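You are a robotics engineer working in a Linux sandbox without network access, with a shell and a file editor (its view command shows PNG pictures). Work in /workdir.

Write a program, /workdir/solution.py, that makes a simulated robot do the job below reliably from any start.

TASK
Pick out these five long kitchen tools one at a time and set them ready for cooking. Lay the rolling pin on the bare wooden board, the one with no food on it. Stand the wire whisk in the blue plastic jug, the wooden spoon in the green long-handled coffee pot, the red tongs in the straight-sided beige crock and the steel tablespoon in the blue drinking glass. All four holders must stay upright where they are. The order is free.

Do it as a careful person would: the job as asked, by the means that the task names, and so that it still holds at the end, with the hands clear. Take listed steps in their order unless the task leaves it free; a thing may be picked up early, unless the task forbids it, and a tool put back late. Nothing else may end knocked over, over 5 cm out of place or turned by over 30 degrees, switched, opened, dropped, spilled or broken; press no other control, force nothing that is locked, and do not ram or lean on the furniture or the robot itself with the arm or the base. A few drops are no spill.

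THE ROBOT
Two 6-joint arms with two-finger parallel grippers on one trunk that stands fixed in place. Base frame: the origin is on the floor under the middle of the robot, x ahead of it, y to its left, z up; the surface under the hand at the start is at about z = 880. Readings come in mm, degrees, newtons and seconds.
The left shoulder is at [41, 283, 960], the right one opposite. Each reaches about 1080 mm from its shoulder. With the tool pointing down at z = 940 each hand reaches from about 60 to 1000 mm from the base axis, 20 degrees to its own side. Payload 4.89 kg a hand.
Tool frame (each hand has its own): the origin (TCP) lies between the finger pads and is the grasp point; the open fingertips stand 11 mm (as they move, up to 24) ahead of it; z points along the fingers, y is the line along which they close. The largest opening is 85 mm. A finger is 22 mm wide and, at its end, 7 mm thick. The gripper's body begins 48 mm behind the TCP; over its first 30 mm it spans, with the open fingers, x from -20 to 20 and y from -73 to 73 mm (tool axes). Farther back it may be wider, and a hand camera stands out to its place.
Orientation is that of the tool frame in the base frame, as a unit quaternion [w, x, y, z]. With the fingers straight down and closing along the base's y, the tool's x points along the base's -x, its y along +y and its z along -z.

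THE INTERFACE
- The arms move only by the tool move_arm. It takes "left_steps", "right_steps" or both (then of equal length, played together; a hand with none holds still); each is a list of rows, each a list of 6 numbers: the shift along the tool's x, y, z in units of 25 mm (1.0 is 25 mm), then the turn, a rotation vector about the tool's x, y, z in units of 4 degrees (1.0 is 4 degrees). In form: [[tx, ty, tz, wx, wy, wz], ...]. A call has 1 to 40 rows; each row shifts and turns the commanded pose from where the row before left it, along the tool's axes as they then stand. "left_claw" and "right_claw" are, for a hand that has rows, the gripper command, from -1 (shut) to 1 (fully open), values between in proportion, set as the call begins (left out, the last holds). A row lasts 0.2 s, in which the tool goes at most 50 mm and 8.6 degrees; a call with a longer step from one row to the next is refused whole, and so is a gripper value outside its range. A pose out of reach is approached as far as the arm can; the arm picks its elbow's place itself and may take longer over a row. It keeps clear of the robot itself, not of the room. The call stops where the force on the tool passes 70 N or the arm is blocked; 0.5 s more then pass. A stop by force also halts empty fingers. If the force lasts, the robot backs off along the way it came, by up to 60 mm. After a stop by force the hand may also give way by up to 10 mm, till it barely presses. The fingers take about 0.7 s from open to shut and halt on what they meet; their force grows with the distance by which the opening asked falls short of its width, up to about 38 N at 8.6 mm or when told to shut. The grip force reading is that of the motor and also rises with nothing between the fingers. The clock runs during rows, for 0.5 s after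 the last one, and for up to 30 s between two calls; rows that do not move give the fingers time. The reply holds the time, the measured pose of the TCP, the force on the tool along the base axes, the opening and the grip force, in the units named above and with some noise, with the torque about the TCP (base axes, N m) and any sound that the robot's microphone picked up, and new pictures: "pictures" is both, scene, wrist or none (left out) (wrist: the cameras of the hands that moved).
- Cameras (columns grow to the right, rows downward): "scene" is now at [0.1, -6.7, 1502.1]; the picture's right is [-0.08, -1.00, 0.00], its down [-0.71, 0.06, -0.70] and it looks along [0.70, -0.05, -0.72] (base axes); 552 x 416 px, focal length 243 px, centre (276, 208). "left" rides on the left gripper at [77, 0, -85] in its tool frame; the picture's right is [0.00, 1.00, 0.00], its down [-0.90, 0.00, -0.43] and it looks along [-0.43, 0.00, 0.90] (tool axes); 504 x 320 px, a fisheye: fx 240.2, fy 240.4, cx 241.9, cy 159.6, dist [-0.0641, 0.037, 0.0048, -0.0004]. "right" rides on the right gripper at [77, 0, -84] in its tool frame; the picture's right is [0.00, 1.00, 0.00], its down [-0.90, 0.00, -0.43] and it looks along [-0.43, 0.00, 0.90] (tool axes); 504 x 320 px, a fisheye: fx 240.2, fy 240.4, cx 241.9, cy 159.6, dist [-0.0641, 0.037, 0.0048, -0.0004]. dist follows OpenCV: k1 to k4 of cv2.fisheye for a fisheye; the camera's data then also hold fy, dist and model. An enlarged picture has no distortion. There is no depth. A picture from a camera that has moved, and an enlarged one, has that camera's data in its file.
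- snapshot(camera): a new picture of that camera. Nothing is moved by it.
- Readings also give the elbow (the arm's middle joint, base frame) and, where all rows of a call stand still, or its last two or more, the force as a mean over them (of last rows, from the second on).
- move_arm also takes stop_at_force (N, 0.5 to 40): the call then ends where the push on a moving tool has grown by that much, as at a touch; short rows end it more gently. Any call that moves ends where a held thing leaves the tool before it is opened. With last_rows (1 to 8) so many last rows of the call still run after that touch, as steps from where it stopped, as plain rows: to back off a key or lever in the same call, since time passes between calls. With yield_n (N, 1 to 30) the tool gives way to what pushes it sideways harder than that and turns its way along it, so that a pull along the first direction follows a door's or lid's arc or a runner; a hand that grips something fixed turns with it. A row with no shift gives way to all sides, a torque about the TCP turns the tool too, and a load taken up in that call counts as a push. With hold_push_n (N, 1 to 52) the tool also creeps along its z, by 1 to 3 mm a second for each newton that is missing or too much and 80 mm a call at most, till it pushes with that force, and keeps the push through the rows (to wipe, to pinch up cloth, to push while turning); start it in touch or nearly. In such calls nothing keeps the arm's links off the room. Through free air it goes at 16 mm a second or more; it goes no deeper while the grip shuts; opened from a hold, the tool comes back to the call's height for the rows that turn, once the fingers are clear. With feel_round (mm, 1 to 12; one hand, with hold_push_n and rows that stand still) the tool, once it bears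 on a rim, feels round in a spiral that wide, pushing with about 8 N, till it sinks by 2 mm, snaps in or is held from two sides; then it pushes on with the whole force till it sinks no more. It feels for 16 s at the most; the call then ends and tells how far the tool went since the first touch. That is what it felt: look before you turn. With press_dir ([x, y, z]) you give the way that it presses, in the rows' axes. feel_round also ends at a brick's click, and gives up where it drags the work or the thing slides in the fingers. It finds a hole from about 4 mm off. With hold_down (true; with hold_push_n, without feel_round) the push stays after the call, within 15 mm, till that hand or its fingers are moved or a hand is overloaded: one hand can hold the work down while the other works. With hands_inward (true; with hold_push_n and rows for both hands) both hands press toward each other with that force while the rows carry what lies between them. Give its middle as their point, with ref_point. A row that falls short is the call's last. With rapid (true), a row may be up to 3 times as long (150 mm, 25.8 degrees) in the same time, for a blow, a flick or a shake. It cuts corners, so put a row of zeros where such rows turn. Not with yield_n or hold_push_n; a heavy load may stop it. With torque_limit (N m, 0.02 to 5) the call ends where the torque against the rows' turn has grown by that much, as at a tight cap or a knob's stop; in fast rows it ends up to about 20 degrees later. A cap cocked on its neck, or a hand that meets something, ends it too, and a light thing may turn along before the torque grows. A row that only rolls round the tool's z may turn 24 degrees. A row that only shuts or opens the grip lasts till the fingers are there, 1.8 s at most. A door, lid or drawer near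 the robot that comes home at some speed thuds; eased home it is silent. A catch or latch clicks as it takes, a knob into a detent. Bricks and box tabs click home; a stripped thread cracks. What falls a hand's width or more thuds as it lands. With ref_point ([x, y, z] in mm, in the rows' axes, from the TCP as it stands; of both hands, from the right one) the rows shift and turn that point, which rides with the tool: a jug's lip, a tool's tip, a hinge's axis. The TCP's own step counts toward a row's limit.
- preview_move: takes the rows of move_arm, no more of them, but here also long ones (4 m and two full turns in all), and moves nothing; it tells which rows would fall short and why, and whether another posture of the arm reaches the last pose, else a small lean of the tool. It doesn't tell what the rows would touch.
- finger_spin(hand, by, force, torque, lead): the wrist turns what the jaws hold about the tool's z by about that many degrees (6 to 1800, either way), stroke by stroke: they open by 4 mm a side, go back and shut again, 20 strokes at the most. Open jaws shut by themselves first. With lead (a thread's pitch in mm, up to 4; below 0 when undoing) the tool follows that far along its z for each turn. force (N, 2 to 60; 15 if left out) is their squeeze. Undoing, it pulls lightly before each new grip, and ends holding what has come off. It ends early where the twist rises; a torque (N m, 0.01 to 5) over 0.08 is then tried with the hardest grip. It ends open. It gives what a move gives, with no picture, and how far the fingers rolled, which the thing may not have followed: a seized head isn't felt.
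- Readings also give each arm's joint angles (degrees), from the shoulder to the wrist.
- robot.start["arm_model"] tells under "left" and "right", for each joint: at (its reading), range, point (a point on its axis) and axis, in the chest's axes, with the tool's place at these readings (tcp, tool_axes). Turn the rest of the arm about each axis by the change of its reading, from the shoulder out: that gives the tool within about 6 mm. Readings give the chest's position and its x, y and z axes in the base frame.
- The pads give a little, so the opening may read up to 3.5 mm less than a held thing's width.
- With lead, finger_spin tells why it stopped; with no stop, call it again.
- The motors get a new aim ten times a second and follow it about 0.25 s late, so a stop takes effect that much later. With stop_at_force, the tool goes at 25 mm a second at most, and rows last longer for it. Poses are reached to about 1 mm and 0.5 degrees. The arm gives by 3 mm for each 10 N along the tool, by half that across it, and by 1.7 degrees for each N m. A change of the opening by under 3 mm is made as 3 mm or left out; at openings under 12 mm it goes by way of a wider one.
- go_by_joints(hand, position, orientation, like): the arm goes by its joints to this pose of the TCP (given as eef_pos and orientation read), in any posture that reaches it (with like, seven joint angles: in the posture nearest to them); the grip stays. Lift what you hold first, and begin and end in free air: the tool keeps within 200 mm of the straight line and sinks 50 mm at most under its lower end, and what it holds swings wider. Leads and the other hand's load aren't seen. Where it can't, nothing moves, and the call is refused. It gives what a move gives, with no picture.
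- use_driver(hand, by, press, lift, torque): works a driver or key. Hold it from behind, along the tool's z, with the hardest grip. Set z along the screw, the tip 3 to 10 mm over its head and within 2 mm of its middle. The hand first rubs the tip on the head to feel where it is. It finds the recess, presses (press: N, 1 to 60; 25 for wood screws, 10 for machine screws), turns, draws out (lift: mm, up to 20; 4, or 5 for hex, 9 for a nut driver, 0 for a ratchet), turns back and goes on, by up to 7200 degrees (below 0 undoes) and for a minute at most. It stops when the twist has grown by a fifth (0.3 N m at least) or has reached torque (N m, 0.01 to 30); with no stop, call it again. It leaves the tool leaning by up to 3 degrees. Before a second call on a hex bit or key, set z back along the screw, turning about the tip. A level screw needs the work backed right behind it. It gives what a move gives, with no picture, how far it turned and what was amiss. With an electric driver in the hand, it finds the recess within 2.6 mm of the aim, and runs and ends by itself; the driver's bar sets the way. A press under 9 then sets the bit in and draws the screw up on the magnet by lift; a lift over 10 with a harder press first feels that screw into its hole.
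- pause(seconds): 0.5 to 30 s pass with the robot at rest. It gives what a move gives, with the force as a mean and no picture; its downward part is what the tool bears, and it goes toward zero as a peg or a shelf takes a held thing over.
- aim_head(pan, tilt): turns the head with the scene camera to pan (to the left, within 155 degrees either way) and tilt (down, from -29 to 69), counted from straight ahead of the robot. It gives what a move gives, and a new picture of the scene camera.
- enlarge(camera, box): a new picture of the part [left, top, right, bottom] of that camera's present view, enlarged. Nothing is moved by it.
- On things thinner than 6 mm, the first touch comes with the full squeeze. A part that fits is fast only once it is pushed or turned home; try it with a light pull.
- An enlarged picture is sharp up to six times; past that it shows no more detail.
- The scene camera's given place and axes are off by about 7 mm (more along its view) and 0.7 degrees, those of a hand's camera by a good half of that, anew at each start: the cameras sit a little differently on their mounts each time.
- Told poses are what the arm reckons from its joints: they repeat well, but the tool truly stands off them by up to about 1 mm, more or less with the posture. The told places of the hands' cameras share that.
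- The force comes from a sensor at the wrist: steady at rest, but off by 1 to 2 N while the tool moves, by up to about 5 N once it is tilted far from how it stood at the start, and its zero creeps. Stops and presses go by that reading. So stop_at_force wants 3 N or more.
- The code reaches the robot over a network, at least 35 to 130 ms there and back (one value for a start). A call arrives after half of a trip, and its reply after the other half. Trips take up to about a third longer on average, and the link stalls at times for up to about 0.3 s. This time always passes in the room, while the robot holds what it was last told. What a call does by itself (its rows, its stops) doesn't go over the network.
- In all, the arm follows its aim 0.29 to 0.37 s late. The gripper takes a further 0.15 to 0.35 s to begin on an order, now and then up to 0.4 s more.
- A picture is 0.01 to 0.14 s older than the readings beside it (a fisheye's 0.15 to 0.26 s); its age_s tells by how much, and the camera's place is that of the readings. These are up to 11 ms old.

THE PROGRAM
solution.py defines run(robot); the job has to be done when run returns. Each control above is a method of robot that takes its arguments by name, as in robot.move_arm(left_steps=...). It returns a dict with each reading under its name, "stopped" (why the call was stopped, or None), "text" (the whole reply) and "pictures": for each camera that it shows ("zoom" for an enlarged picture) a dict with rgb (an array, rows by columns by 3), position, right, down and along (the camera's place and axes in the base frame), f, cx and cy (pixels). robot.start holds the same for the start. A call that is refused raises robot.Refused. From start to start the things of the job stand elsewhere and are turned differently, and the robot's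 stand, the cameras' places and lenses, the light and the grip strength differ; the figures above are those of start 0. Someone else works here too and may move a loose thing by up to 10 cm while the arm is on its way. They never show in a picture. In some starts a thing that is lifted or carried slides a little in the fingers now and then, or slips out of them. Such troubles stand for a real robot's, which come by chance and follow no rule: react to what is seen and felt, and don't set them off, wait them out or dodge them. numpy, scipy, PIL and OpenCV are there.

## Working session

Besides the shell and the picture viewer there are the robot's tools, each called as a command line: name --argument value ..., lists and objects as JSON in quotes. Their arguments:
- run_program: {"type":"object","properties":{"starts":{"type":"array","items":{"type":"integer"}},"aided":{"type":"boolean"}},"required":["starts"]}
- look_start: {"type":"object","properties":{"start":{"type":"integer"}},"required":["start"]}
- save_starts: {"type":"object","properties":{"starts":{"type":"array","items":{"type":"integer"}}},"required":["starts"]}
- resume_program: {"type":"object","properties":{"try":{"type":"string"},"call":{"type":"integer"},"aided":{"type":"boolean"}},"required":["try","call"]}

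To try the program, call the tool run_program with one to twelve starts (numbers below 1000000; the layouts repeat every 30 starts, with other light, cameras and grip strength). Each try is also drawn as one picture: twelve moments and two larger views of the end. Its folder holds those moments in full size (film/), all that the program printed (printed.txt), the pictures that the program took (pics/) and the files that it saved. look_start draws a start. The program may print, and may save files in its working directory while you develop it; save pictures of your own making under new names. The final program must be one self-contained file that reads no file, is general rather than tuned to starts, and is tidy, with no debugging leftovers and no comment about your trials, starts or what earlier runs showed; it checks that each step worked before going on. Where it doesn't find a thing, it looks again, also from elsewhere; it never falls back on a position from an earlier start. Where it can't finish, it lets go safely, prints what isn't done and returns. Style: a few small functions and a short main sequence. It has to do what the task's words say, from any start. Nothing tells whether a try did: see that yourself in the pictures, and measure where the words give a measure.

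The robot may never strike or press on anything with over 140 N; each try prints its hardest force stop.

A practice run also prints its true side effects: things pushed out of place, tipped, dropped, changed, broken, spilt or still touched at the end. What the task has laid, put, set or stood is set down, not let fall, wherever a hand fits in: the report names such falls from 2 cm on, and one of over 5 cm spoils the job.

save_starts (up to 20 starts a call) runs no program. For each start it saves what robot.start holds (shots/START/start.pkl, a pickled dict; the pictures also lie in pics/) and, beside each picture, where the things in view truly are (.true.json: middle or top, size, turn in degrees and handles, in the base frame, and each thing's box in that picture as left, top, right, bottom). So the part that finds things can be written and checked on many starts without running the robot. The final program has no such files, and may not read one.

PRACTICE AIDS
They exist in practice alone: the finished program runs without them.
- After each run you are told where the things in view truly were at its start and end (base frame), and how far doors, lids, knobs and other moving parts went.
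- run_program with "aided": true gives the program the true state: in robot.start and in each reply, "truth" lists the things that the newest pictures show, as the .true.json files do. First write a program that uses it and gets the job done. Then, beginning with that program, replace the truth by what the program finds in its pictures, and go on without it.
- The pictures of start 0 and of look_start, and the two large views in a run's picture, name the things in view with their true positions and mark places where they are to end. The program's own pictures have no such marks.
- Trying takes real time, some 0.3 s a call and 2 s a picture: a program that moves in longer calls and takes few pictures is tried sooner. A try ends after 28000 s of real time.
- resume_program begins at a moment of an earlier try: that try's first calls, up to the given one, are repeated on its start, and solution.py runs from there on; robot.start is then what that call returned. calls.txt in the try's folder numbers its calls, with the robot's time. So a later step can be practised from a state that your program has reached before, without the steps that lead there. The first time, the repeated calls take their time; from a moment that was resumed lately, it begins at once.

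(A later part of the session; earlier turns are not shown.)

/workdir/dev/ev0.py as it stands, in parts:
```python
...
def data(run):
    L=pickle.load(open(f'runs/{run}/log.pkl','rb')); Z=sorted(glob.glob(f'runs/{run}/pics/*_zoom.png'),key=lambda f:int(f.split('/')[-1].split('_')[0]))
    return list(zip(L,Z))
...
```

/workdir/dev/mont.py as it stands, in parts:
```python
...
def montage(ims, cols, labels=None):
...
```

View /workdir/view/a.png

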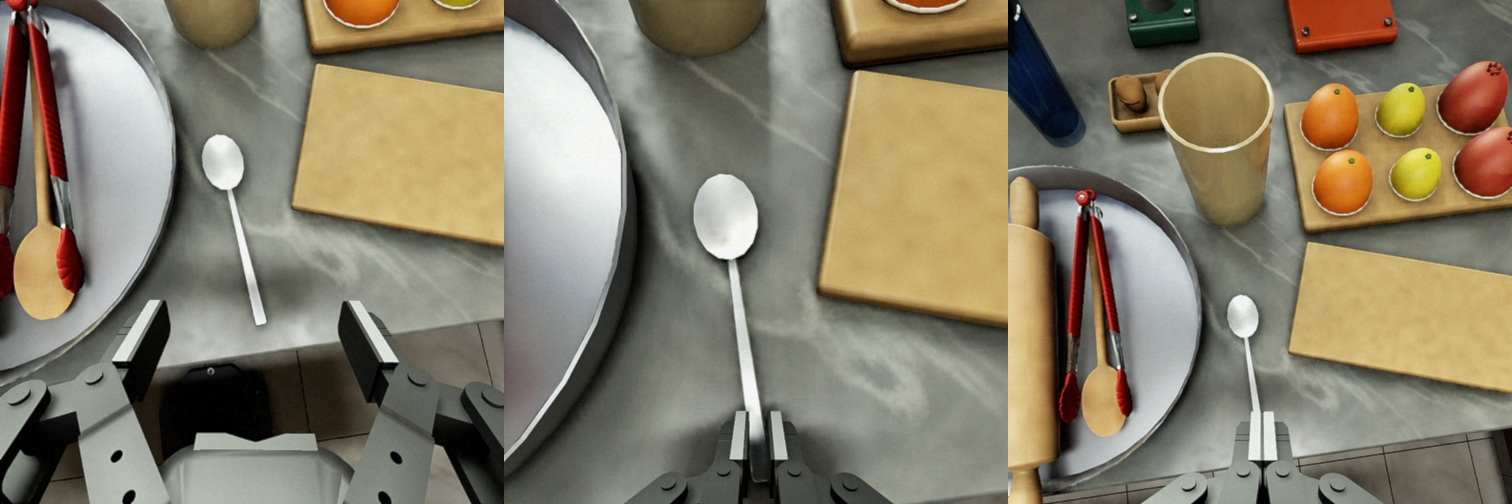

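```bash
cd /workdir; ls; ls dev runs
```

```text
dev
pics
runs
shots
solution.py
start0
view
dev:
base.py
collect.py
ev0.py
ev1.py
mech.py
mont.py
pics.py
t1.py
t2.py
vis.py

runs:
003_start7
004_start0
005_start0
006_start0
007_start0
007_start1
007_start6
008_start36
008_start42
009_start42
010_start42
011_start42
012_start42
013_start31
013_start54
013_start72
014_start62
014_start65
014_start70
014_start73
014_start76
014_start78
014_start79
014_start86
014_start89
```

```bash
cd /workdir; cat dev/collect.py
```

```text
import pickle
from types import SimpleNamespace as NS
import numpy as np
from scipy.spatial.transform import Rotation
UP = np.array([0, 0, 1.0]); TOP = 880; SAFE = 1045
def unit(a): return np.array([np.cos(np.radians(a)), np.sin(np.radians(a)), 0])
def wrap(a): return (a + 180) % 360 - 180
def axes(yaw, pitch): return Rotation.from_euler('ZY', [yaw, 180 - pitch], degrees=True).as_matrix()
def at_height(p, z): return np.array([p[0], p[1], z], float)
BALLS = np.array([[0, 48, -55, 22], [0, -48, -55, 22], [0, 0, -90, 40], [0, 0, -135, 42], [0, 0, -185, 42], [0, 0, -242, 55], [77, 0, -92, 32]])
LOG = []; TR = {}; SEEN = {}
def note(r, tag='', skip=None):
    for t in r['truth']:
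        n = t['name']; TR[n] = t
        if n in ('rolling pin', 'bread board', 'tumbler', 'laban crock', 'jug', 'rakweh', 'round baking tray', 'whisk', 'tongs', 'wooden spoon', 'tablespoon'):
            p = np.array(t.get('centre', t.get('top')))
            if n in SEEN and n != skip and SEEN[n][3] != n and np.linalg.norm(p - SEEN[n][0]) > 6: print(f'  MOVED {n} {SEEN[n][0]}->{p} yaw {SEEN[n][2]}->{t["yaw"]} between {SEEN[n][1]} and {tag}')
            SEEN[n] = p, tag, t['yaw'], skip
class Hand:
    def __init__(s, robot, side, sign):
        s.robot, s.side, s.sign, s.reply = robot, side, sign, robot.start
        s.yaw = s.pitch = 0.0
    def read(s, k): return np.array(s.reply[f'{s.side}_{k}'], float)
    @property
    def p(s): return s.read('eef_pos')
    @property
    def R(s): return Rotation.from_quat(np.roll(s.read('orientation'), -1)).as_matrix()
    def posture(s, p, R):
        base = np.array([60, 420 * s.sign, 960])
        c = p - 242 * R[:, 2] - base
        az = np.degrees(np.arctan2(c[1], c[0]) + s.sign * np.arcsin(min(1, 134 / np.hypot(*c[:2]))))
        a = np.cross(R[:, 2], unit(az + 90))
        w = c - 100 * a / np.linalg.norm(a)
        return az, np.hypot(w @ unit(az), w[2]), base + w
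    def margin(s, p, R, obstacles):
        az, stretch, w = s.posture(p, R)
        c = np.vstack([p + BALLS[:, :3] @ R.T, w, w + 127 * s.sign * unit(az + 90)]); r = np.r_[BALLS[:, 3], 55, 60]
        room = min(np.min(np.hypot(np.maximum(0, np.hypot(*(c[:, :2] - (x, y)).T) - rad), np.maximum(0, c[:, 2] - top)) - r) for x, y, rad, top in obstacles)
        return min(room - 8, 808 - stretch)
    def within_reach(s, p, R):
        p = np.array(p, float)
        while s.posture(p, R)[1] > 808: p -= 3 * unit(s.posture(p, R)[0])
        return p
    def go(s, p, yaw=None, pitch=None, about=np.zeros(3), step=35, opening=None, **kw):
        a = np.r_[s.p + s.R @ about, s.yaw, s.pitch]
        s.yaw = s.yaw if yaw is None else yaw; s.pitch = s.pitch if pitch is None else pitch
        b = np.r_[p, s.yaw, s.pitch]
        turn = np.linalg.norm((b - a)[3:])
        n = int(max((np.linalg.norm((b - a)[:3]) + np.radians(turn) * np.linalg.norm(about)) / step, turn / 6)) + 1
        p0, R0, rows = s.p, s.R, []
        for q in np.linspace(a, b, n + 1)[1:]:
            R1 = axes(*q[3:]); p1 = s.within_reach(q[:3] - R1 @ about, R1)
            rows.append(np.r_[R0.T @ (p1 - p0) / 25, Rotation.from_matrix(R0.T @ R1).as_rotvec(degrees=True) / 4].tolist())
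            p0, R0 = p1, R1
        rows += [[0.0] * 6] * 2
        if opening is not None: kw[s.side + '_claw'] = opening / 42.5 - 1
        for i in range(0, len(rows), 40):
            s.reply = s.robot.move_arm(**{s.side + '_steps': rows[i:i + 40]}, **kw)
            if s.reply['stopped']:
                if 'as was asked' not in s.reply['stopped']: print('   STOP', s.reply['stopped'][:150])
                return False
        err = np.linalg.norm(s.p - p0)
        if err > 4: print('   SHORT', err.round(), p0.round(), s.read('joint angles').round())
        return True
    def grip(s, mm, n=3):
        s.reply = s.robot.move_arm(**{s.side + '_steps': [[0] * 6] * n, s.side + '_claw': mm / 42.5 - 1})
        return float(s.read('grip_width'))
    def park(s): s.go([430, 300 * s.sign, 1370], 0, 22, opening=85, step=45)
    def look(s, box, kind, name, held=False, **extra):
        r = s.robot.enlarge(camera=s.side, box=box); note(r, f'{name}:{kind}', name if held else None)
        LOG.append(dict(kind=kind, name=name, side=s.side, p=s.p, R=s.R, truth={t['name']: t for t in r['truth']}, all=dict(TR), width=float(s.read('grip_width')), **extra))
MID, FULL, UPPER, WIDE = [82, 0, 402, 320], [0, 0, 504, 320], [82, 0, 402, 160], [42, 0, 442, 80]
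HANDS = {}
def survey(robot, kind='survey', pans=(28, 0, -28)):
    for h in HANDS.values(): h.look([102, 0, 382, 200], kind + '_hand', '')
    for pan in pans:
        r = robot.aim_head(pan=pan, tilt=40); note(r, kind)
        f = r['pictures']['scene']['f']
        r = robot.enlarge(camera='scene', box=[276 - .46 * f, 208 - .345 * f, 276 + .46 * f, 208 + .345 * f]); note(r, kind)
        LOG.append(dict(kind=kind, truth={t['name']: t for t in r['truth']}, all=dict(TR)))
HOLD = {'tumbler': NS(r=36, rim=985, floor=890), 'laban crock': NS(r=55, rim=985, floor=886), 'jug': NS(r=58, rim=1010, floor=884), 'rakweh': NS(r=52, rim=990, floor=884)}
T = {'tablespoon': NS(side='right', holder='tumbler', L=182, s=152, w0=30, lean=11, f=0, tilt=32, z=2, lift=1.2),
     'tongs': NS(side='right', holder='laban crock', L=281, s=172, w0=24, lean=16, f=0, tilt=34, z=23, lift=0),
     'whisk': NS(side='left', holder='jug', L=289, s=200, w0=50, lean=16, f=0, tilt=30, z=17, lift=3),
     'wooden spoon': NS(side='left', holder='rakweh', L=295, s=190, w0=36, lean=16, f=0, tilt=28, z=10, lift=1)}
STANDING = []
def obstacles(): return [(*TR[n]['top'][:2], h.r, h.rim) for n, h in HOLD.items() if n in TR] + STANDING
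def lying(name):
    t = TR[name]; c = np.array(t['centre'])
    if name == 'tablespoon': return c + 90 * unit(t['yaw'] + 90), t['yaw'] - 90
    if name == 'tongs': return np.array(t['handles'][0]) - 116 * unit(t['yaw']), t['yaw']
    if name == 'wooden spoon': return c - 148 * unit(t['yaw']), t['yaw']
    return c + 144 * unit(t['yaw']), t['yaw'] + 180
def inhand(h, name, tag, ref):
    t = TR[name]
    v = np.r_[h.R.T @ (t['centre'] - h.p), h.R.T @ (t['handles'][0] - h.p) if 'handles' in t else []]
    if not ref: ref.append(v)
    if abs(v - ref[-1]).max() > 3.6 and 'pin' not in name: print(f"  {'SLID ' if ref else ''}{name} {tag}: t={h.reply['time']} w={h.read('grip_width')} F={h.read('grip_force')} {v.round()}"); ref.append(v)
def stand(hands, name):
    t = T[name]; h = hands[t.side]; H = HOLD[t.holder]; ref = []
    for attempt in range(4):
        foot, yaw = lying(name)
        g = at_height(foot + t.s * unit(yaw), TOP + t.z)
        if name == 'tongs': g += 22.5 * unit(yaw + 90); yaw += 6
        az = h.posture(g, axes(0, 0))[0]; yaw = az + np.clip(wrap(yaw - az), -165, 165)
        tilt = max(np.arange(t.tilt, -1, -2), key=lambda k: min(0, *(h.margin(g - 15 * axes(yaw, -k)[:, 2] + d * UP, axes(yaw, -k), obstacles()) for d in (0, 20))))
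        q = g - 15 * axes(yaw, -tilt)[:, 2]
        if attempt == 0:
            h.go(q + 280 * UP, yaw, -tilt, opening=85, step=45); h.look(MID, 'above', name)
        h.go(q + 100 * UP, yaw, -tilt); h.look(MID, 'hover', name)
        if np.linalg.norm(lying(name)[0] - foot) < 4: break
    h.go(q + 45 * UP, opening=t.w0); h.go(q + 22 * UP, step=5, stop_at_force=4)
    if name == 'tongs': h.go(q + 5 * UP, step=3, stop_at_force=4)
    else:
        h.go(q - 8 * UP, step=2, stop_at_force=4); z = h.p[2]
        h.go(h.p + t.lift * UP); print(f'  {name} tilt {tilt} touch {z}')
    w = h.grip(0)
    tip = h.R.T @ (at_height(foot, TOP + t.z) - h.p)
    if name != 'tongs': tip[1] = 0
    ex = dict(tip=tip, tilt=tilt)
    h.look(UPPER, 'closed', name, **ex); inhand(h, name, 'closed', ref)
    if w < 2: print('  EMPTY'); h.go(h.p + 100 * UP, opening=40); return False
    h.go(h.p + 35 * UP + (7 * unit(yaw + 90) if name == 'tongs' else 0), step=8); h.go(at_height(h.p, 1070)); h.look(UPPER, 'lifted', name, True, **ex); inhand(h, name, 'lifted', ref)
    def plan():
        c = np.array(TR[t.holder]['top']); az = h.posture(c, axes(0, 0))[0]
        def merit(o):
            R = axes(az + o[0], 90 - tilt - o[1])
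            return min(0, *(h.margin(at_height(c, z) - R @ tip, R, obstacles()) for z in (H.floor, H.rim + 12))) - abs(o[0]) / 60 + o[1] / 6
        o = max(((y, l) for y in range(-60, 61, 10) for l in range(t.lean, -13, -2)), key=merit)
        return c, az + o[0], 90 - tilt - o[1], merit(o) + abs(o[0]) / 60 - o[1] / 6
    c, iy, ip, m = plan()
    if h.read('grip_width') < 2: print('  LOST'); return False
    h.go(at_height(h.p - [50, 0, 0], SAFE + axes(0, 0)[2] @ -tip), iy, 0)
    for attempt in range(3):
        c, iy, ip, m = plan(); print(f'  plan yaw {iy:.0f} pitch {ip} lean {90 - tilt - ip} margin {m:.0f}')
        h.go(at_height(c, SAFE), iy, ip, about=tip)
        h.look(WIDE, 'peek', name, True, **ex); h.look(UPPER, 'peek_up', name, True, **ex); inhand(h, name, 'peek', ref)
        if h.read('grip_width') < 2: print('  LOST'); return False
        if np.linalg.norm(c - TR[t.holder]['top']) > 4: continue
        h.go(at_height(c, H.rim + 12), about=tip, step=20); h.look(WIDE, 'mouth', name, True, **ex); inhand(h, name, 'mouth', ref)
        if np.linalg.norm(c - TR[t.holder]['top']) < 4: break
        h.go(h.p + 50 * UP)
    if h.read('grip_width') < 2: print('  LOST'); return False
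    if h.go(at_height(c, H.floor + 16), about=tip, step=5, stop_at_force=4):
        h.go(h.p - 35 * UP, step=1.6, stop_at_force=3)
    print('  foot', (h.p + h.R @ tip - c).round())
    h.look(UPPER, 'down', name, True, **ex); inhand(h, name, 'down', ref)
    h.grip(t.w0, 5)
    h.go(h.p - 50 * h.R[:, 2] + 10 * UP, step=12); h.go(h.p - 50 * h.R[:, 2] + 40 * UP, opening=85); h.look(MID, 'free', name, True, **ex)
    STANDING.extend((*(c + f * t.L * .3 * unit(iy))[:2], 35, H.floor + t.L * (f + .1) * .95) for f in (.55, .9))
    h.go(h.p - 20 * h.R[:, 2] + 60 * UP); h.park()
    return True
def pin(h):
    name = 'rolling pin'; ref = []
    for attempt in range(4):
        g = np.array(TR[name]['centre']); yaw = (TR[name]['yaw'] + 70) % 180 - 70
        if attempt == 0: h.go(g + 280 * UP, yaw, -15, opening=85, step=45); h.look(MID, 'above', name)
        h.go(g + 130 * UP, yaw, -15); h.look([42, 0, 442, 320], 'hover', name)
        if np.linalg.norm(g - TR[name]['centre']) < 4: break
    h.go(g + 55 * UP, yaw, 0, opening=69); h.go(g - 5 * UP, step=5, stop_at_force=5); h.grip(0)
    h.look(UPPER, 'closed', name); inhand(h, name, 'closed', ref)
    h.go(h.p + 40 * UP, step=12); h.go(at_height(h.p - [60, 0, 0], 1015), step=25)
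    for attempt in range(3):
        B = TR['bread board']; yaw = (B['yaw'] + 90) % 180 - 90; c = np.array(B['centre']) - [65 * (abs(yaw) < 30), 0, 0]
        h.go(at_height(c, 1015), yaw); h.look(FULL, 'peek', name, True); survey(h.robot, 'board', [-35]); inhand(h, name, 'over', ref)
        if np.linalg.norm(np.array(B['centre']) - TR['bread board']['centre']) < 4: break
    if h.read('grip_width') < 40: print('  LOST'); return False
    h.go(at_height(c, 935), step=20); h.go(at_height(c, 900), step=2.5, stop_at_force=6); print('  pin down', h.p[2]); inhand(h, name, 'down', ref)
    h.grip(70); h.go(h.p + 60 * UP); h.go(h.p + 180 * UP, pitch=-15, opening=85); h.look(MID, 'free', name, True); print('  pin rests', np.array(TR[name]['centre']) - c); h.park()
    return True
def run(robot):
    note(robot.start)
    HANDS.update({'left': Hand(robot, 'left', 1), 'right': Hand(robot, 'right', -1)}); hands = HANDS
    try:
        for h in hands.values(): h.park()
        survey(robot)
        for name in ('tablespoon', 'tongs', 'pin', 'whisk', 'wooden spoon'):
            for attempt in range(3):
                if pin(hands['right']) if name == 'pin' else stand(hands, name): break
                for h in hands.values(): h.go(at_height(h.p, 1250)); h.park()
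                survey(robot, 'resurvey')
            if name == 'pin': survey(robot, 'mid', [0, -28])
        survey(robot, 'final')
    finally:
        pickle.dump(LOG, open('log.pkl', 'wb'))
```

```bash
cd /workdir; cat dev/vis.py; cat dev/ev0.py dev/ev1.py dev/t2.py dev/pics.py dev/mont.py
```

```text
import cv2
import numpy as np

UP = np.array([0.0, 0.0, 1.0])
COUNTER = 880.0
# Hue (degrees), its half range, least and greatest saturation.
COLOURS = {'wood': (36, 20, .17, .68), 'red': (356, 18, .42, 2), 'blue': (218, 28, .42, 2),
           'green': (140, 32, .3, 2), 'steel': (0, 400, -1, .33), 'vivid': (30, 55, .62, 2)}


def heading(yaw):
    yaw = np.radians(yaw)
    return np.stack([np.cos(yaw), np.sin(yaw), 0 * yaw], -1)


def blur(image, sigma):
    return cv2.GaussianBlur(image, (0, 0), sigma)


def resample(line, count):
    line = np.array(line, float)
    run = np.r_[0, np.cumsum(np.linalg.norm(np.diff(line, axis=0), axis=1))]
    return np.stack([np.interp(np.linspace(0, run[-1], count), run, c) for c in line.T], 1)


def ring(x, radius, start=0, stop=180):
    turn = np.radians(np.linspace(start, stop, 20))
    return np.c_[x + 0 * turn, radius * np.sin(turn), radius * np.cos(turn)]


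class Shape:
    """Half the outline of a thing, mirrored: x runs along it, y across it, z out of its plane.

    A shape that is not flat is round, and is rolled about x to face the camera."""

    def __init__(self, colour, profile, wires=(), flat=False):
        self.colour, self.flat = colour, flat
        half = resample(np.pad(profile, ((0, 0), (0, 1))), 33)
        normal = np.cross(UP, np.gradient(half, axis=0))
        normal /= np.linalg.norm(normal, axis=1, keepdims=True)
        lines = [half, *(resample(wire, 17) for wire in wires)]
        self.starts, self.ends, self.inside, self.outside = (
            np.vstack([points, points * (1, -1, 1)]).astype(np.float32) for points in
            (np.vstack([line[:-1] for line in lines]), np.vstack([line[1:] for line in lines]),
             half - 2.5 * normal, half + 5 * normal))
        steps, middles = self.ends - self.starts, (self.ends + self.starts) / 2
        crosswise = abs(steps[:, 0]) < .9 * np.linalg.norm(steps, axis=1)
        front = middles[:, 0] < np.median(middles[~crosswise, 0])
        part = np.where(crosswise, 4, 2 * front + (middles[:, 1] > 0))
        parts = np.c_[part[:, None] == np.arange(5), crosswise].astype(np.float32)
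        self.parts = parts / np.maximum(parts.sum(0), 1)


class View:
    """A pinhole picture, prepared for matching shapes."""

    def __init__(self, picture, correction=0):
        right, down, along = (np.array(picture[k]) for k in ('right', 'down', 'along'))
        self.eye = np.array(picture['position']) + correction
        self.camera = np.array([picture['f'] * right + picture['cx'] * along,
                                picture['f'] * down + picture['cy'] * along, along])
        self.rgb = blur(np.asarray(picture['rgb'], np.float32), .7)
        slope = cv2.Sobel(self.rgb, -1, 1, 0, scale=1 / 8) + 1j * cv2.Sobel(self.rgb, -1, 0, 1, scale=1 / 8)
        field = (slope ** 2).mean(2) / ((abs(slope) ** 2).mean(2) + 20)
        self.edges = {sigma: blur(field.real, sigma) + 1j * blur(field.imag, sigma) for sigma in (1.2, 3)}
        hue, saturation, _ = cv2.split(cv2.cvtColor(self.rgb + 3, cv2.COLOR_RGB2HSV))
        self.colours = {
            name: np.clip(np.minimum.reduce([(reach - abs((hue - middle + 180) % 360 - 180)) / 8,
                                             (saturation - low) / .1, (high - saturation) / .1]) + .5, 0, 1)
            for name, (middle, reach, low, high) in COLOURS.items()}

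    def pixels(self, points, origin, frame):
        mapping = (self.camera @ frame).astype(np.float32)
        offset = ((origin - self.eye) @ self.camera.T).astype(np.float32)
        ray = mapping @ points.T.astype(np.float32) + offset[..., None]
        return (ray[..., 0, :] + 1j * ray[..., 1, :]) / np.maximum(ray[..., 2, :], 1)

    def sample(self, image, pixels):
        rows, columns = image.shape
        x, y = pixels.real.astype(np.int32), pixels.imag.astype(np.int32)
        seen = (x >= 0) & (x < columns) & (y >= 0) & (y < rows)
        return image.ravel()[(y * columns + x) * seen] * seen

    def match(self, shape, origin, axis, across, sigma, detail=False):
        if not shape.flat:
            across = np.cross(self.eye - origin, axis)
            across /= np.linalg.norm(across, axis=-1, keepdims=True)
        origin, axis, across = np.broadcast_arrays(origin, axis, across)
        frame = np.stack([axis, across, np.cross(axis, across)], -1)
        start, end, inside, outside = (self.pixels(points, origin, frame) for points in
                                       (shape.starts, shape.ends, shape.inside, shape.outside))
        along = (end - start).conj() / (abs(end - start) + 1e-3)
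        edge = -(self.sample(self.edges[sigma], (start + end) / 2) * along * along).real
        colour = self.colours[shape.colour]
        i, o = self.sample(colour, inside), self.sample(colour, outside)
        if detail: return edge, i, o, start, end
        edge = np.exp(np.log((np.maximum(edge, 0) ** 2) @ shape.parts + .01).mean(1) / 2)
        return edge * (i.mean(1) * (1 - .5 * o.mean(1)) if shape.colour != 'steel' else i.mean(1) * o.mean(1)) ** .5

    def outlines(self, height):
        """Places (x, y, yaw) of the picture's edges, taken to lie at a height."""
        field = self.edges[1.2]
        y, x = np.nonzero(abs(field[::2, ::2]) > .5)
        pixel = 2 * (x + 1j * y) + .5 + .5j
        ends = []
        for step in (0, 1j * np.sqrt(field[2 * y, 2 * x])):
            ray = np.c_[(pixel + step).real, (pixel + step).imag, np.ones(len(x))] @ np.linalg.inv(self.camera).T
            ends.append(self.eye + ray * (height - self.eye[2]) / np.minimum(ray[:, 2:], -1e-3))
        step = ends[1] - ends[0]
        return np.c_[ends[0][:, :2], np.degrees(np.arctan2(step[:, 1], step[:, 0]))]


def best_fit(score, seeds, spread):
    """The best parameters near any of the seeds, and their score."""
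    random = np.random.default_rng(0)
    rough = np.concatenate([score(part, 3) for part in np.array_split(seeds, len(seeds) // 2000 + 1)])
    best = seeds[np.argsort(-rough)[:100]]
    for scale, sigma, keep in ((1, 3, 30), (.6, 3, 20), (.4, 1.2, 12), (.3, 1.2, 6), (.15, 1.2, 3), (.08, 1.2, 1)):
        steps = random.normal(size=(60, len(spread))) * spread * scale
        steps[0] = 0
        trials = best[:, None] + steps
        scores = score(trials.reshape(-1, len(spread)), sigma).reshape(len(best), -1)
        order = np.argsort(-scores.max(1))[:keep]
        best = trials[order, scores.argmax(1)[order]]
    return best[0], float(scores.max())


SHAPES = {
    'tablespoon': Shape('steel', [(0, 0), (4, 10), (14, 17), (28, 19.5), (42, 17), (52, 10), (56, 2.7), (182, 5.4), (182, 0)], flat=True),
    'wooden spoon': Shape('wood', [(0, 0), (6, 5.6), (212, 5), (222, 14), (238, 21.5), (258, 24), (278, 21.5), (293, 14), (299, 6), (299, 0)], flat=True),
    'whisk': Shape('steel', [(0, 0), (3, 10), (12, 19), (30, 25.5), (48, 27), (75, 23.5), (110, 14), (145, 6), (167, 4.5), (170, 10), (278, 9.5), (281, 2)], [[(10, 8, 0), (48, 15, 0), (110, 8, 0), (150, 2, 0)]]),
    'tongs': Shape('red', [(0, 2), (4, 8), (14, 9), (38, 11), (281, 37.5)], flat=True),
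    'rolling pin': Shape('wood', [(0, 0), (0, 7), (12, 13), (45, 13), (73, 10), (75, 27.5), (345, 27.5), (347, 10), (375, 13), (408, 13), (420, 7), (420, 0)]),
    'board': Shape('wood', [(0, 0), (0, 75), (280, 75), (280, 0)], flat=True),
    'jug': Shape('blue', [(0, 50), (130, 58)], [ring(130, 58), ring(130, 55), ring(0, 50, 0, 90)]),
    'pot': Shape('green', [(0, 51), (20, 53), (50, 46), (80, 40), (110, 48)], [ring(110, 48), ring(110, 46), ring(0, 51, 0, 90)]),
    'crock': Shape('wood', [(0, 47), (105, 54)], [ring(105, 54), ring(105, 49), ring(0, 47, 0, 90)]),
    'glass': Shape('blue', [(0, 29), (105, 35.5)], [ring(105, 35.5), ring(105, 33), ring(0, 29, 0, 90)]),
}
FINGERS = Shape('steel', [(-26.5, 49.6), (11, 49.6), (11, 42.6), (-26.5, 42.6), (-26.5, 49.6)], [[(11, 42.6, 0), (11, 42.6, 22), (-26.5, 42.6, 22)]], flat=True)
REST = {'tablespoon': 885, 'wooden spoon': 892, 'whisk': 903, 'tongs': 908, 'rolling pin': 914, 'board': 892}
LENGTH = {'tablespoon': 182, 'wooden spoon': 299, 'whisk': 289, 'tongs': 281, 'rolling pin': 420, 'board': 280}


def grid(*ranges):
    return np.stack(np.meshgrid(*ranges), -1).reshape(-1, len(ranges)).astype(float)


def on_counter(places):
    return places[(abs(places[:, 0] - 720) < 400) & (abs(places[:, 1]) < 800)]


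def lying_frame(name, poses):
    axis = heading(poses[:, 2])
    return np.c_[poses[:, :2], np.full(len(poses), REST[name])] - LENGTH[name] / 2 * axis, axis, heading(poses[:, 2] + 90)


def find_lying(view, name):
    shape = SHAPES[name]
    edges = on_counter(view.outlines(REST[name]))
    steps = shape.ends - shape.starts
    k = ANCHOR[name]
    x, y, _ = (shape.starts[k] + shape.ends[k]) / 2
    seeds = []
    for turn in (0, 180):
        yaw = edges[:, 2] + turn - np.degrees(np.arctan2(steps[k, 1], steps[k, 0]))
        for side in (1,):
            middle = edges[:, :2] - ((x - LENGTH[name] / 2) * heading(yaw) + side * y * heading(yaw + 90))[:, :2]
            seeds.append(np.c_[middle, yaw])
    seeds = np.vstack(seeds)
    return best_fit(lambda poses, sigma: view.match(shape, *lying_frame(name, poses), sigma), seeds, np.array([5, 5, 2.5]))


ANCHOR = {'tablespoon': 22, 'wooden spoon': 12, 'whisk': 26, 'tongs': 14, 'rolling pin': 16, 'board': 16}


def find_holder(view, name):
    seeds = grid(np.arange(420, 1120, 7), np.arange(-750, 750, 7))
    return best_fit(lambda p, sigma: view.match(SHAPES[name], np.c_[p, np.full(len(p), COUNTER)], UP, None, sigma), seeds, np.array([5, 5]))


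def calibrate(view, p, R):
    span = np.arange(-10, 11, 1.5)
    return best_fit(lambda shift, sigma: view.match(FINGERS, p + ([11, 0, 0] - shift) @ R.T, R[:, 2], R[:, 1], sigma), grid(span, span, span), np.ones(3))
import sys,pickle,glob,numpy as np,cv2
sys.path.insert(0,'dev')
from pics import *; from mont import montage
def unit(a): return np.array([np.cos(np.radians(a)), np.sin(np.radians(a)), 0])
def data(run):
    L=pickle.load(open(f'runs/{run}/log.pkl','rb')); Z=sorted(glob.glob(f'runs/{run}/pics/*_zoom.png'),key=lambda f:int(f.split('/')[-1].split('_')[0]))
    return list(zip(L,Z))
if __name__=='__main__':
    ims=[]
    D=data('008_start42')+data('008_start36')
    for name,z in (('tablespoon',883),('tongs',905),('whisk',905),('wooden spoon',892),('rolling pin',915)):
      for l,f in [(l,f) for l,f in D if l.get('name')==name and l['kind']=='hover'][:1]:
        t=l['all'][name]; c=np.array(t['centre']); c[2]=z; yaw=t['yaw']+(90 if name=='tablespoon' else 0)
        print(name,t)
        w=440 if 'pin' in name else 320
        im=ortho(load(f),c,unit(yaw),-unit(yaw+90),w,90,.25)
        ims.append(grid(im,w,90,.25,10))
    cv2.imwrite('view/a.png',montage(ims,1))
import sys,time; sys.path.insert(0,'dev')
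from ev0 import *; from vis import *
TN={'board':'bread board','jug':'jug','pot':'rakweh','crock':'laban crock','glass':'tumbler'}
def wrap(a): return (a+180)%360-180
def true_pose(name,T):
    t=T.get(TN.get(name,name))
    if t is None: return None
    if 'top' in t: return np.array(t['top'][:2])
    c=np.array(t['centre'])
    if c[2]>935: return None
    if name=='tablespoon': return np.r_[c[:2]+3*unit(t['yaw']+90)[:2],t['yaw']-90]
    if name=='tongs': return np.r_[(np.array(t['handles'][0])+(140.5-119)*unit(t['yaw']))[:2],t['yaw']]
    if name=='whisk': return np.r_[c[:2],t['yaw']+180]
    return np.r_[c[:2],t['yaw']]
def draw(im,v,shape,o,a,b,col=(0,255,0)):
    e,i,out,s,t=v.match(shape,o,a,b,1.2,True)
    for k in range(s.shape[1]):
        c=(0,255,0) if e[0,k]>.4 else (0,255,255) if e[0,k]>0 else (0,0,255)
        m=(s[0,k]+t[0,k])/2*im.shape[1]/v.rgb.shape[1]
        if abs(m)<1e4: cv2.circle(im,(int(m.real),int(m.imag)),1,c,-1)
def frame(name,p):
    return lying_frame(name,p[None]) if len(p)==3 else (np.r_[p,880][None],UP,None)
def views(run):
    D=data(run); cal={}
    for side in ('left','right'):
        cal[side]=np.median([calibrate(View(load(f)),l['p'],l['R'])[0] for l,f in D if l['kind'] in('above','parkview') and l['side']==side],0)
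    for l,f in D:
        p=load(f); yield l,f,p,View(p,l['R']@cal[l['side']] if 'R' in l else 0)
if __name__=='__main__':
  res={}
  for run in ('008_start42','008_start36'):
    for l,f,p,v in views(run):
        if l['kind'] not in ('survey','parkview','calib','above','hover'): continue
        for name in SHAPES:
            tp=true_pose(name,l['all'])
            t0=time.time(); q,s=find_lying(v,name) if name in REST else find_holder(v,name); dt=time.time()-t0
            if tp is None: ok=False; vis=False
            else:
                e=q-tp
                if len(e)==3:
                    e[2]=wrap(e[2]) if name not in('board','rolling pin') else wrap(2*e[2])/2
                    e[:2]=e[:2]@unit(tp[2])[:2],e[:2]@unit(tp[2]+90)[:2]
                ok=np.abs(e).max()<25
                px=project(p,np.r_[tp[:2],920]); vis=(px>40).all() and px[0]<p['rgb'].shape[1]-40 and px[1]<p['rgb'].shape[0]-(120 if 'R' in l else 30)
            res.setdefault(name,[]).append((ok,vis,s,l['kind'],e.round(1) if tp is not None else None,f[5:16]+f[-13:-9],dt,l.get('name')))
  for name,r in res.items():
    print(name,'time %.2f'%np.mean([x[6] for x in r]))
    print('  true ',' '.join('%.2f'%x for x in sorted(x[2] for x in r if x[0])))
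    print('  false',' '.join('%.2f(%s)'%(x[2],x[5][9:]) for x in sorted((x for x in r if not x[0]),key=lambda x:-x[2])[:5]))
    print('  missed',[x[5][9:] for x in r if x[1] and not x[0]])
    print('  err',' '.join(x[3][:2]+str(x[4]).replace(' ',',').replace(',,',',').replace('[,','[') for x in r if x[0] and (x[7]==name or name not in REST or name=='board') and x[2]>.6))
import sys; sys.path.insert(0,'dev')
from ev1 import *
want=sys.argv[1].split(','); names=sys.argv[2].split(',') if len(sys.argv)>2 else list(SHAPES); ims=[]
for run in sorted({w.split('/')[0] for w in want}):
    for l,f,p,v in views([r for r in ('008_start42','008_start36') if r.endswith(run)][0]):
        if run+'/'+f[-12:-9] not in want: continue
        im=cv2.resize(p['rgb'][...,::-1],None,fx=1.7,fy=1.7,interpolation=cv2.INTER_CUBIC)
        for name in names:
            q,s=find_lying(v,name) if name in REST else find_holder(v,name)
            if s<.4: continue
            draw(im,v,SHAPES[name],*frame(name,q)); x=project(p,np.r_[q[:2],900])*1.7
            cv2.putText(im,'%s %.2f'%(name[:5],s),(int(x[0]),int(x[1])),0,.45,(255,0,255),1)
        ims.append(im)
cv2.imwrite('view/a.png',montage(ims,2))
import json, glob, numpy as np, cv2
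def load(f):
    f=f[:-4] if f.endswith('.png') else f
    p=json.load(open(f+'.json'))
    p={k:(np.array(v) if isinstance(v,list) else v) for k,v in p.items()}
    p['rgb']=cv2.imread(f+'.png')[...,::-1].copy()
    return p
def project(p,X):
    d=np.asarray(X,float)-p['position']
    z=d@p['along']
    return np.stack([p['cx']+p['f']*(d@p['right'])/z, p['cy']+p['f']*(d@p['down'])/z],-1)
def ortho(p,o,ex,ey,w,h,res):
    u=(np.arange(int(w/res))*res-w/2); v=(np.arange(int(h/res))*res-h/2)
    X=np.array(o,float)+u[None,:,None]*np.array(ex,float)+v[:,None,None]*np.array(ey,float)
    m=project(p,X).astype(np.float32)-0.5
    return cv2.remap(p['rgb'],m[...,0],m[...,1],cv2.INTER_CUBIC)
def grid(im,w,h,res,step=20):
    im=np.ascontiguousarray(im[...,::-1])
    ov=im.copy()
    for x in range(-int(w/2//step)*step,int(w/2)+1,step):
        c=int((x+w/2)/res); cv2.line(ov,(c,0),(c,im.shape[0]),(0,255,0) if x%100 else (0,255,255),1); cv2.putText(im,str(x),(c+1,10),0,0.33,(255,0,255),1);cv2.putText(ov,str(x),(c+1,10),0,0.33,(255,0,255),1)
    for y in range(-int(h/2//step)*step,int(h/2)+1,step):
        c=int((y+h/2)/res); cv2.line(ov,(0,c),(im.shape[1],c),(0,255,0) if y%100 else (0,255,255),1)
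    return cv2.addWeighted(im,0.7,ov,0.3,0)
import sys, numpy as np, cv2
def montage(ims, cols, labels=None):
    h=max(i.shape[0] for i in ims); w=max(i.shape[1] for i in ims)
    rows=(len(ims)+cols-1)//cols
    out=np.zeros((rows*h,cols*w,3),np.uint8)
    for k,i in enumerate(ims):
        r,c=divmod(k,cols)
        if i.ndim==2: i=np.dstack([i]*3)
        out[r*h:r*h+i.shape[0],c*w:c*w+i.shape[1]]=i
        if labels is not None: cv2.putText(out,str(labels[k]),(c*w+4,r*h+18),0,0.6,(0,255,255),2)
    return out
if __name__=='__main__':
    out=sys.argv[1]; cols=int(sys.argv[2]); sc=float(sys.argv[3])
    ims=[cv2.resize(cv2.imread(f),None,fx=sc,fy=sc,interpolation=cv2.INTER_CUBIC if sc>1 else cv2.INTER_AREA) for f in sys.argv[4:]]
    cv2.imwrite(out,montage(ims,cols,[f.split('/')[-1][:-4] for f in sys.argv[4:]]))
```

```bash
cd /workdir; ls runs/014_start70/pics | grep png | head -20; python3 - <<'E'
import sys; sys.path.insert(0,'dev')
from ev0 import *
for l,f in data('014_start70'): print(l['kind'],l.get('name'),l.get('side'),f[-12:],end=' | ')
E
python3 - <<'E'
import sys; sys.path.insert(0,'/workdir/dev')
import os; os.chdir('/workdir')
from ev0 import *
D=data('014_start70')
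ims=[cv2.imread(f) for l,f in D[:6]]
cv2.imwrite('view/a.png',montage(ims,3))
E
```

```text
000_left.png
000_right.png
000_scene.png
003_zoom.png
004_zoom.png
005_scene.png
006_zoom.png
007_scene.png
008_zoom.png
009_scene.png
010_zoom.png
012_zoom.png
015_zoom.png
022_zoom.png
026_zoom.png
030_zoom.png
031_zoom.png
033_zoom.png
037_zoom.png
042_zoom.png
survey_hand  left 003_zoom.png | survey_hand  right 004_zoom.png | survey None None 006_zoom.png | survey None None 008_zoom.png | survey None None 010_zoom.png | above tablespoon right 012_zoom.png | hover tablespoon right 015_zoom.png | closed tablespoon right 022_zoom.png | lifted tablespoon right 026_zoom.png | peek tablespoon right 030_zoom.png | peek_up tablespoon right 031_zoom.png | mouth tablespoon right 033_zoom.png | down tablespoon right 037_zoom.png | free tablespoon right 042_zoom.png | above tongs right 048_zoom.png | hover tongs right 050_zoom.png | closed tongs right 056_zoom.png | lifted tongs right 060_zoom.png | peek tongs right 064_zoom.png | peek_up tongs right 065_zoom.png | mouth tongs right 068_zoom.png | down tongs right 072_zoom.png | free tongs right 077_zoom.png | above rolling pin right 083_zoom.png | hover rolling pin right 085_zoom.png | closed rolling pin right 090_zoom.png | peek rolling pin right 095_zoom.png | board_hand  left 096_zoom.png | board_hand  right 097_zoom.png | board None None 099_zoom.png | free rolling pin right 106_zoom.png | mid_hand  left 108_zoom.png | mid_hand  right 109_zoom.png | mid None None 111_zoom.png | mid None None 113_zoom.png | above whisk left 115_zoom.png | hover whisk left 118_zoom.png | closed whisk left 125_zoom.png | lifted whisk left 128_zoom.png | peek whisk left 132_zoom.png | peek_up whisk left 133_zoom.png | mouth whisk left 135_zoom.png | down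 whisk left 139_zoom.png | free whisk left 143_zoom.png | above wooden spoon left 148_zoom.png | hover wooden spoon left 151_zoom.png | closed wooden spoon left 157_zoom.png | lifted wooden spoon left 161_zoom.png | peek wooden spoon left 165_zoom.png | peek_up wooden spoon left 166_zoom.png | mouth wooden spoon left 168_zoom.png | down wooden spoon left 171_zoom.png | free wooden spoon left 176_zoom.png | final_hand  left 179_zoom.png | final_hand  right 180_zoom.png | final None None 182_zoom.png | final None None 184_zoom.png | final None None 186_zoom.png | 
```

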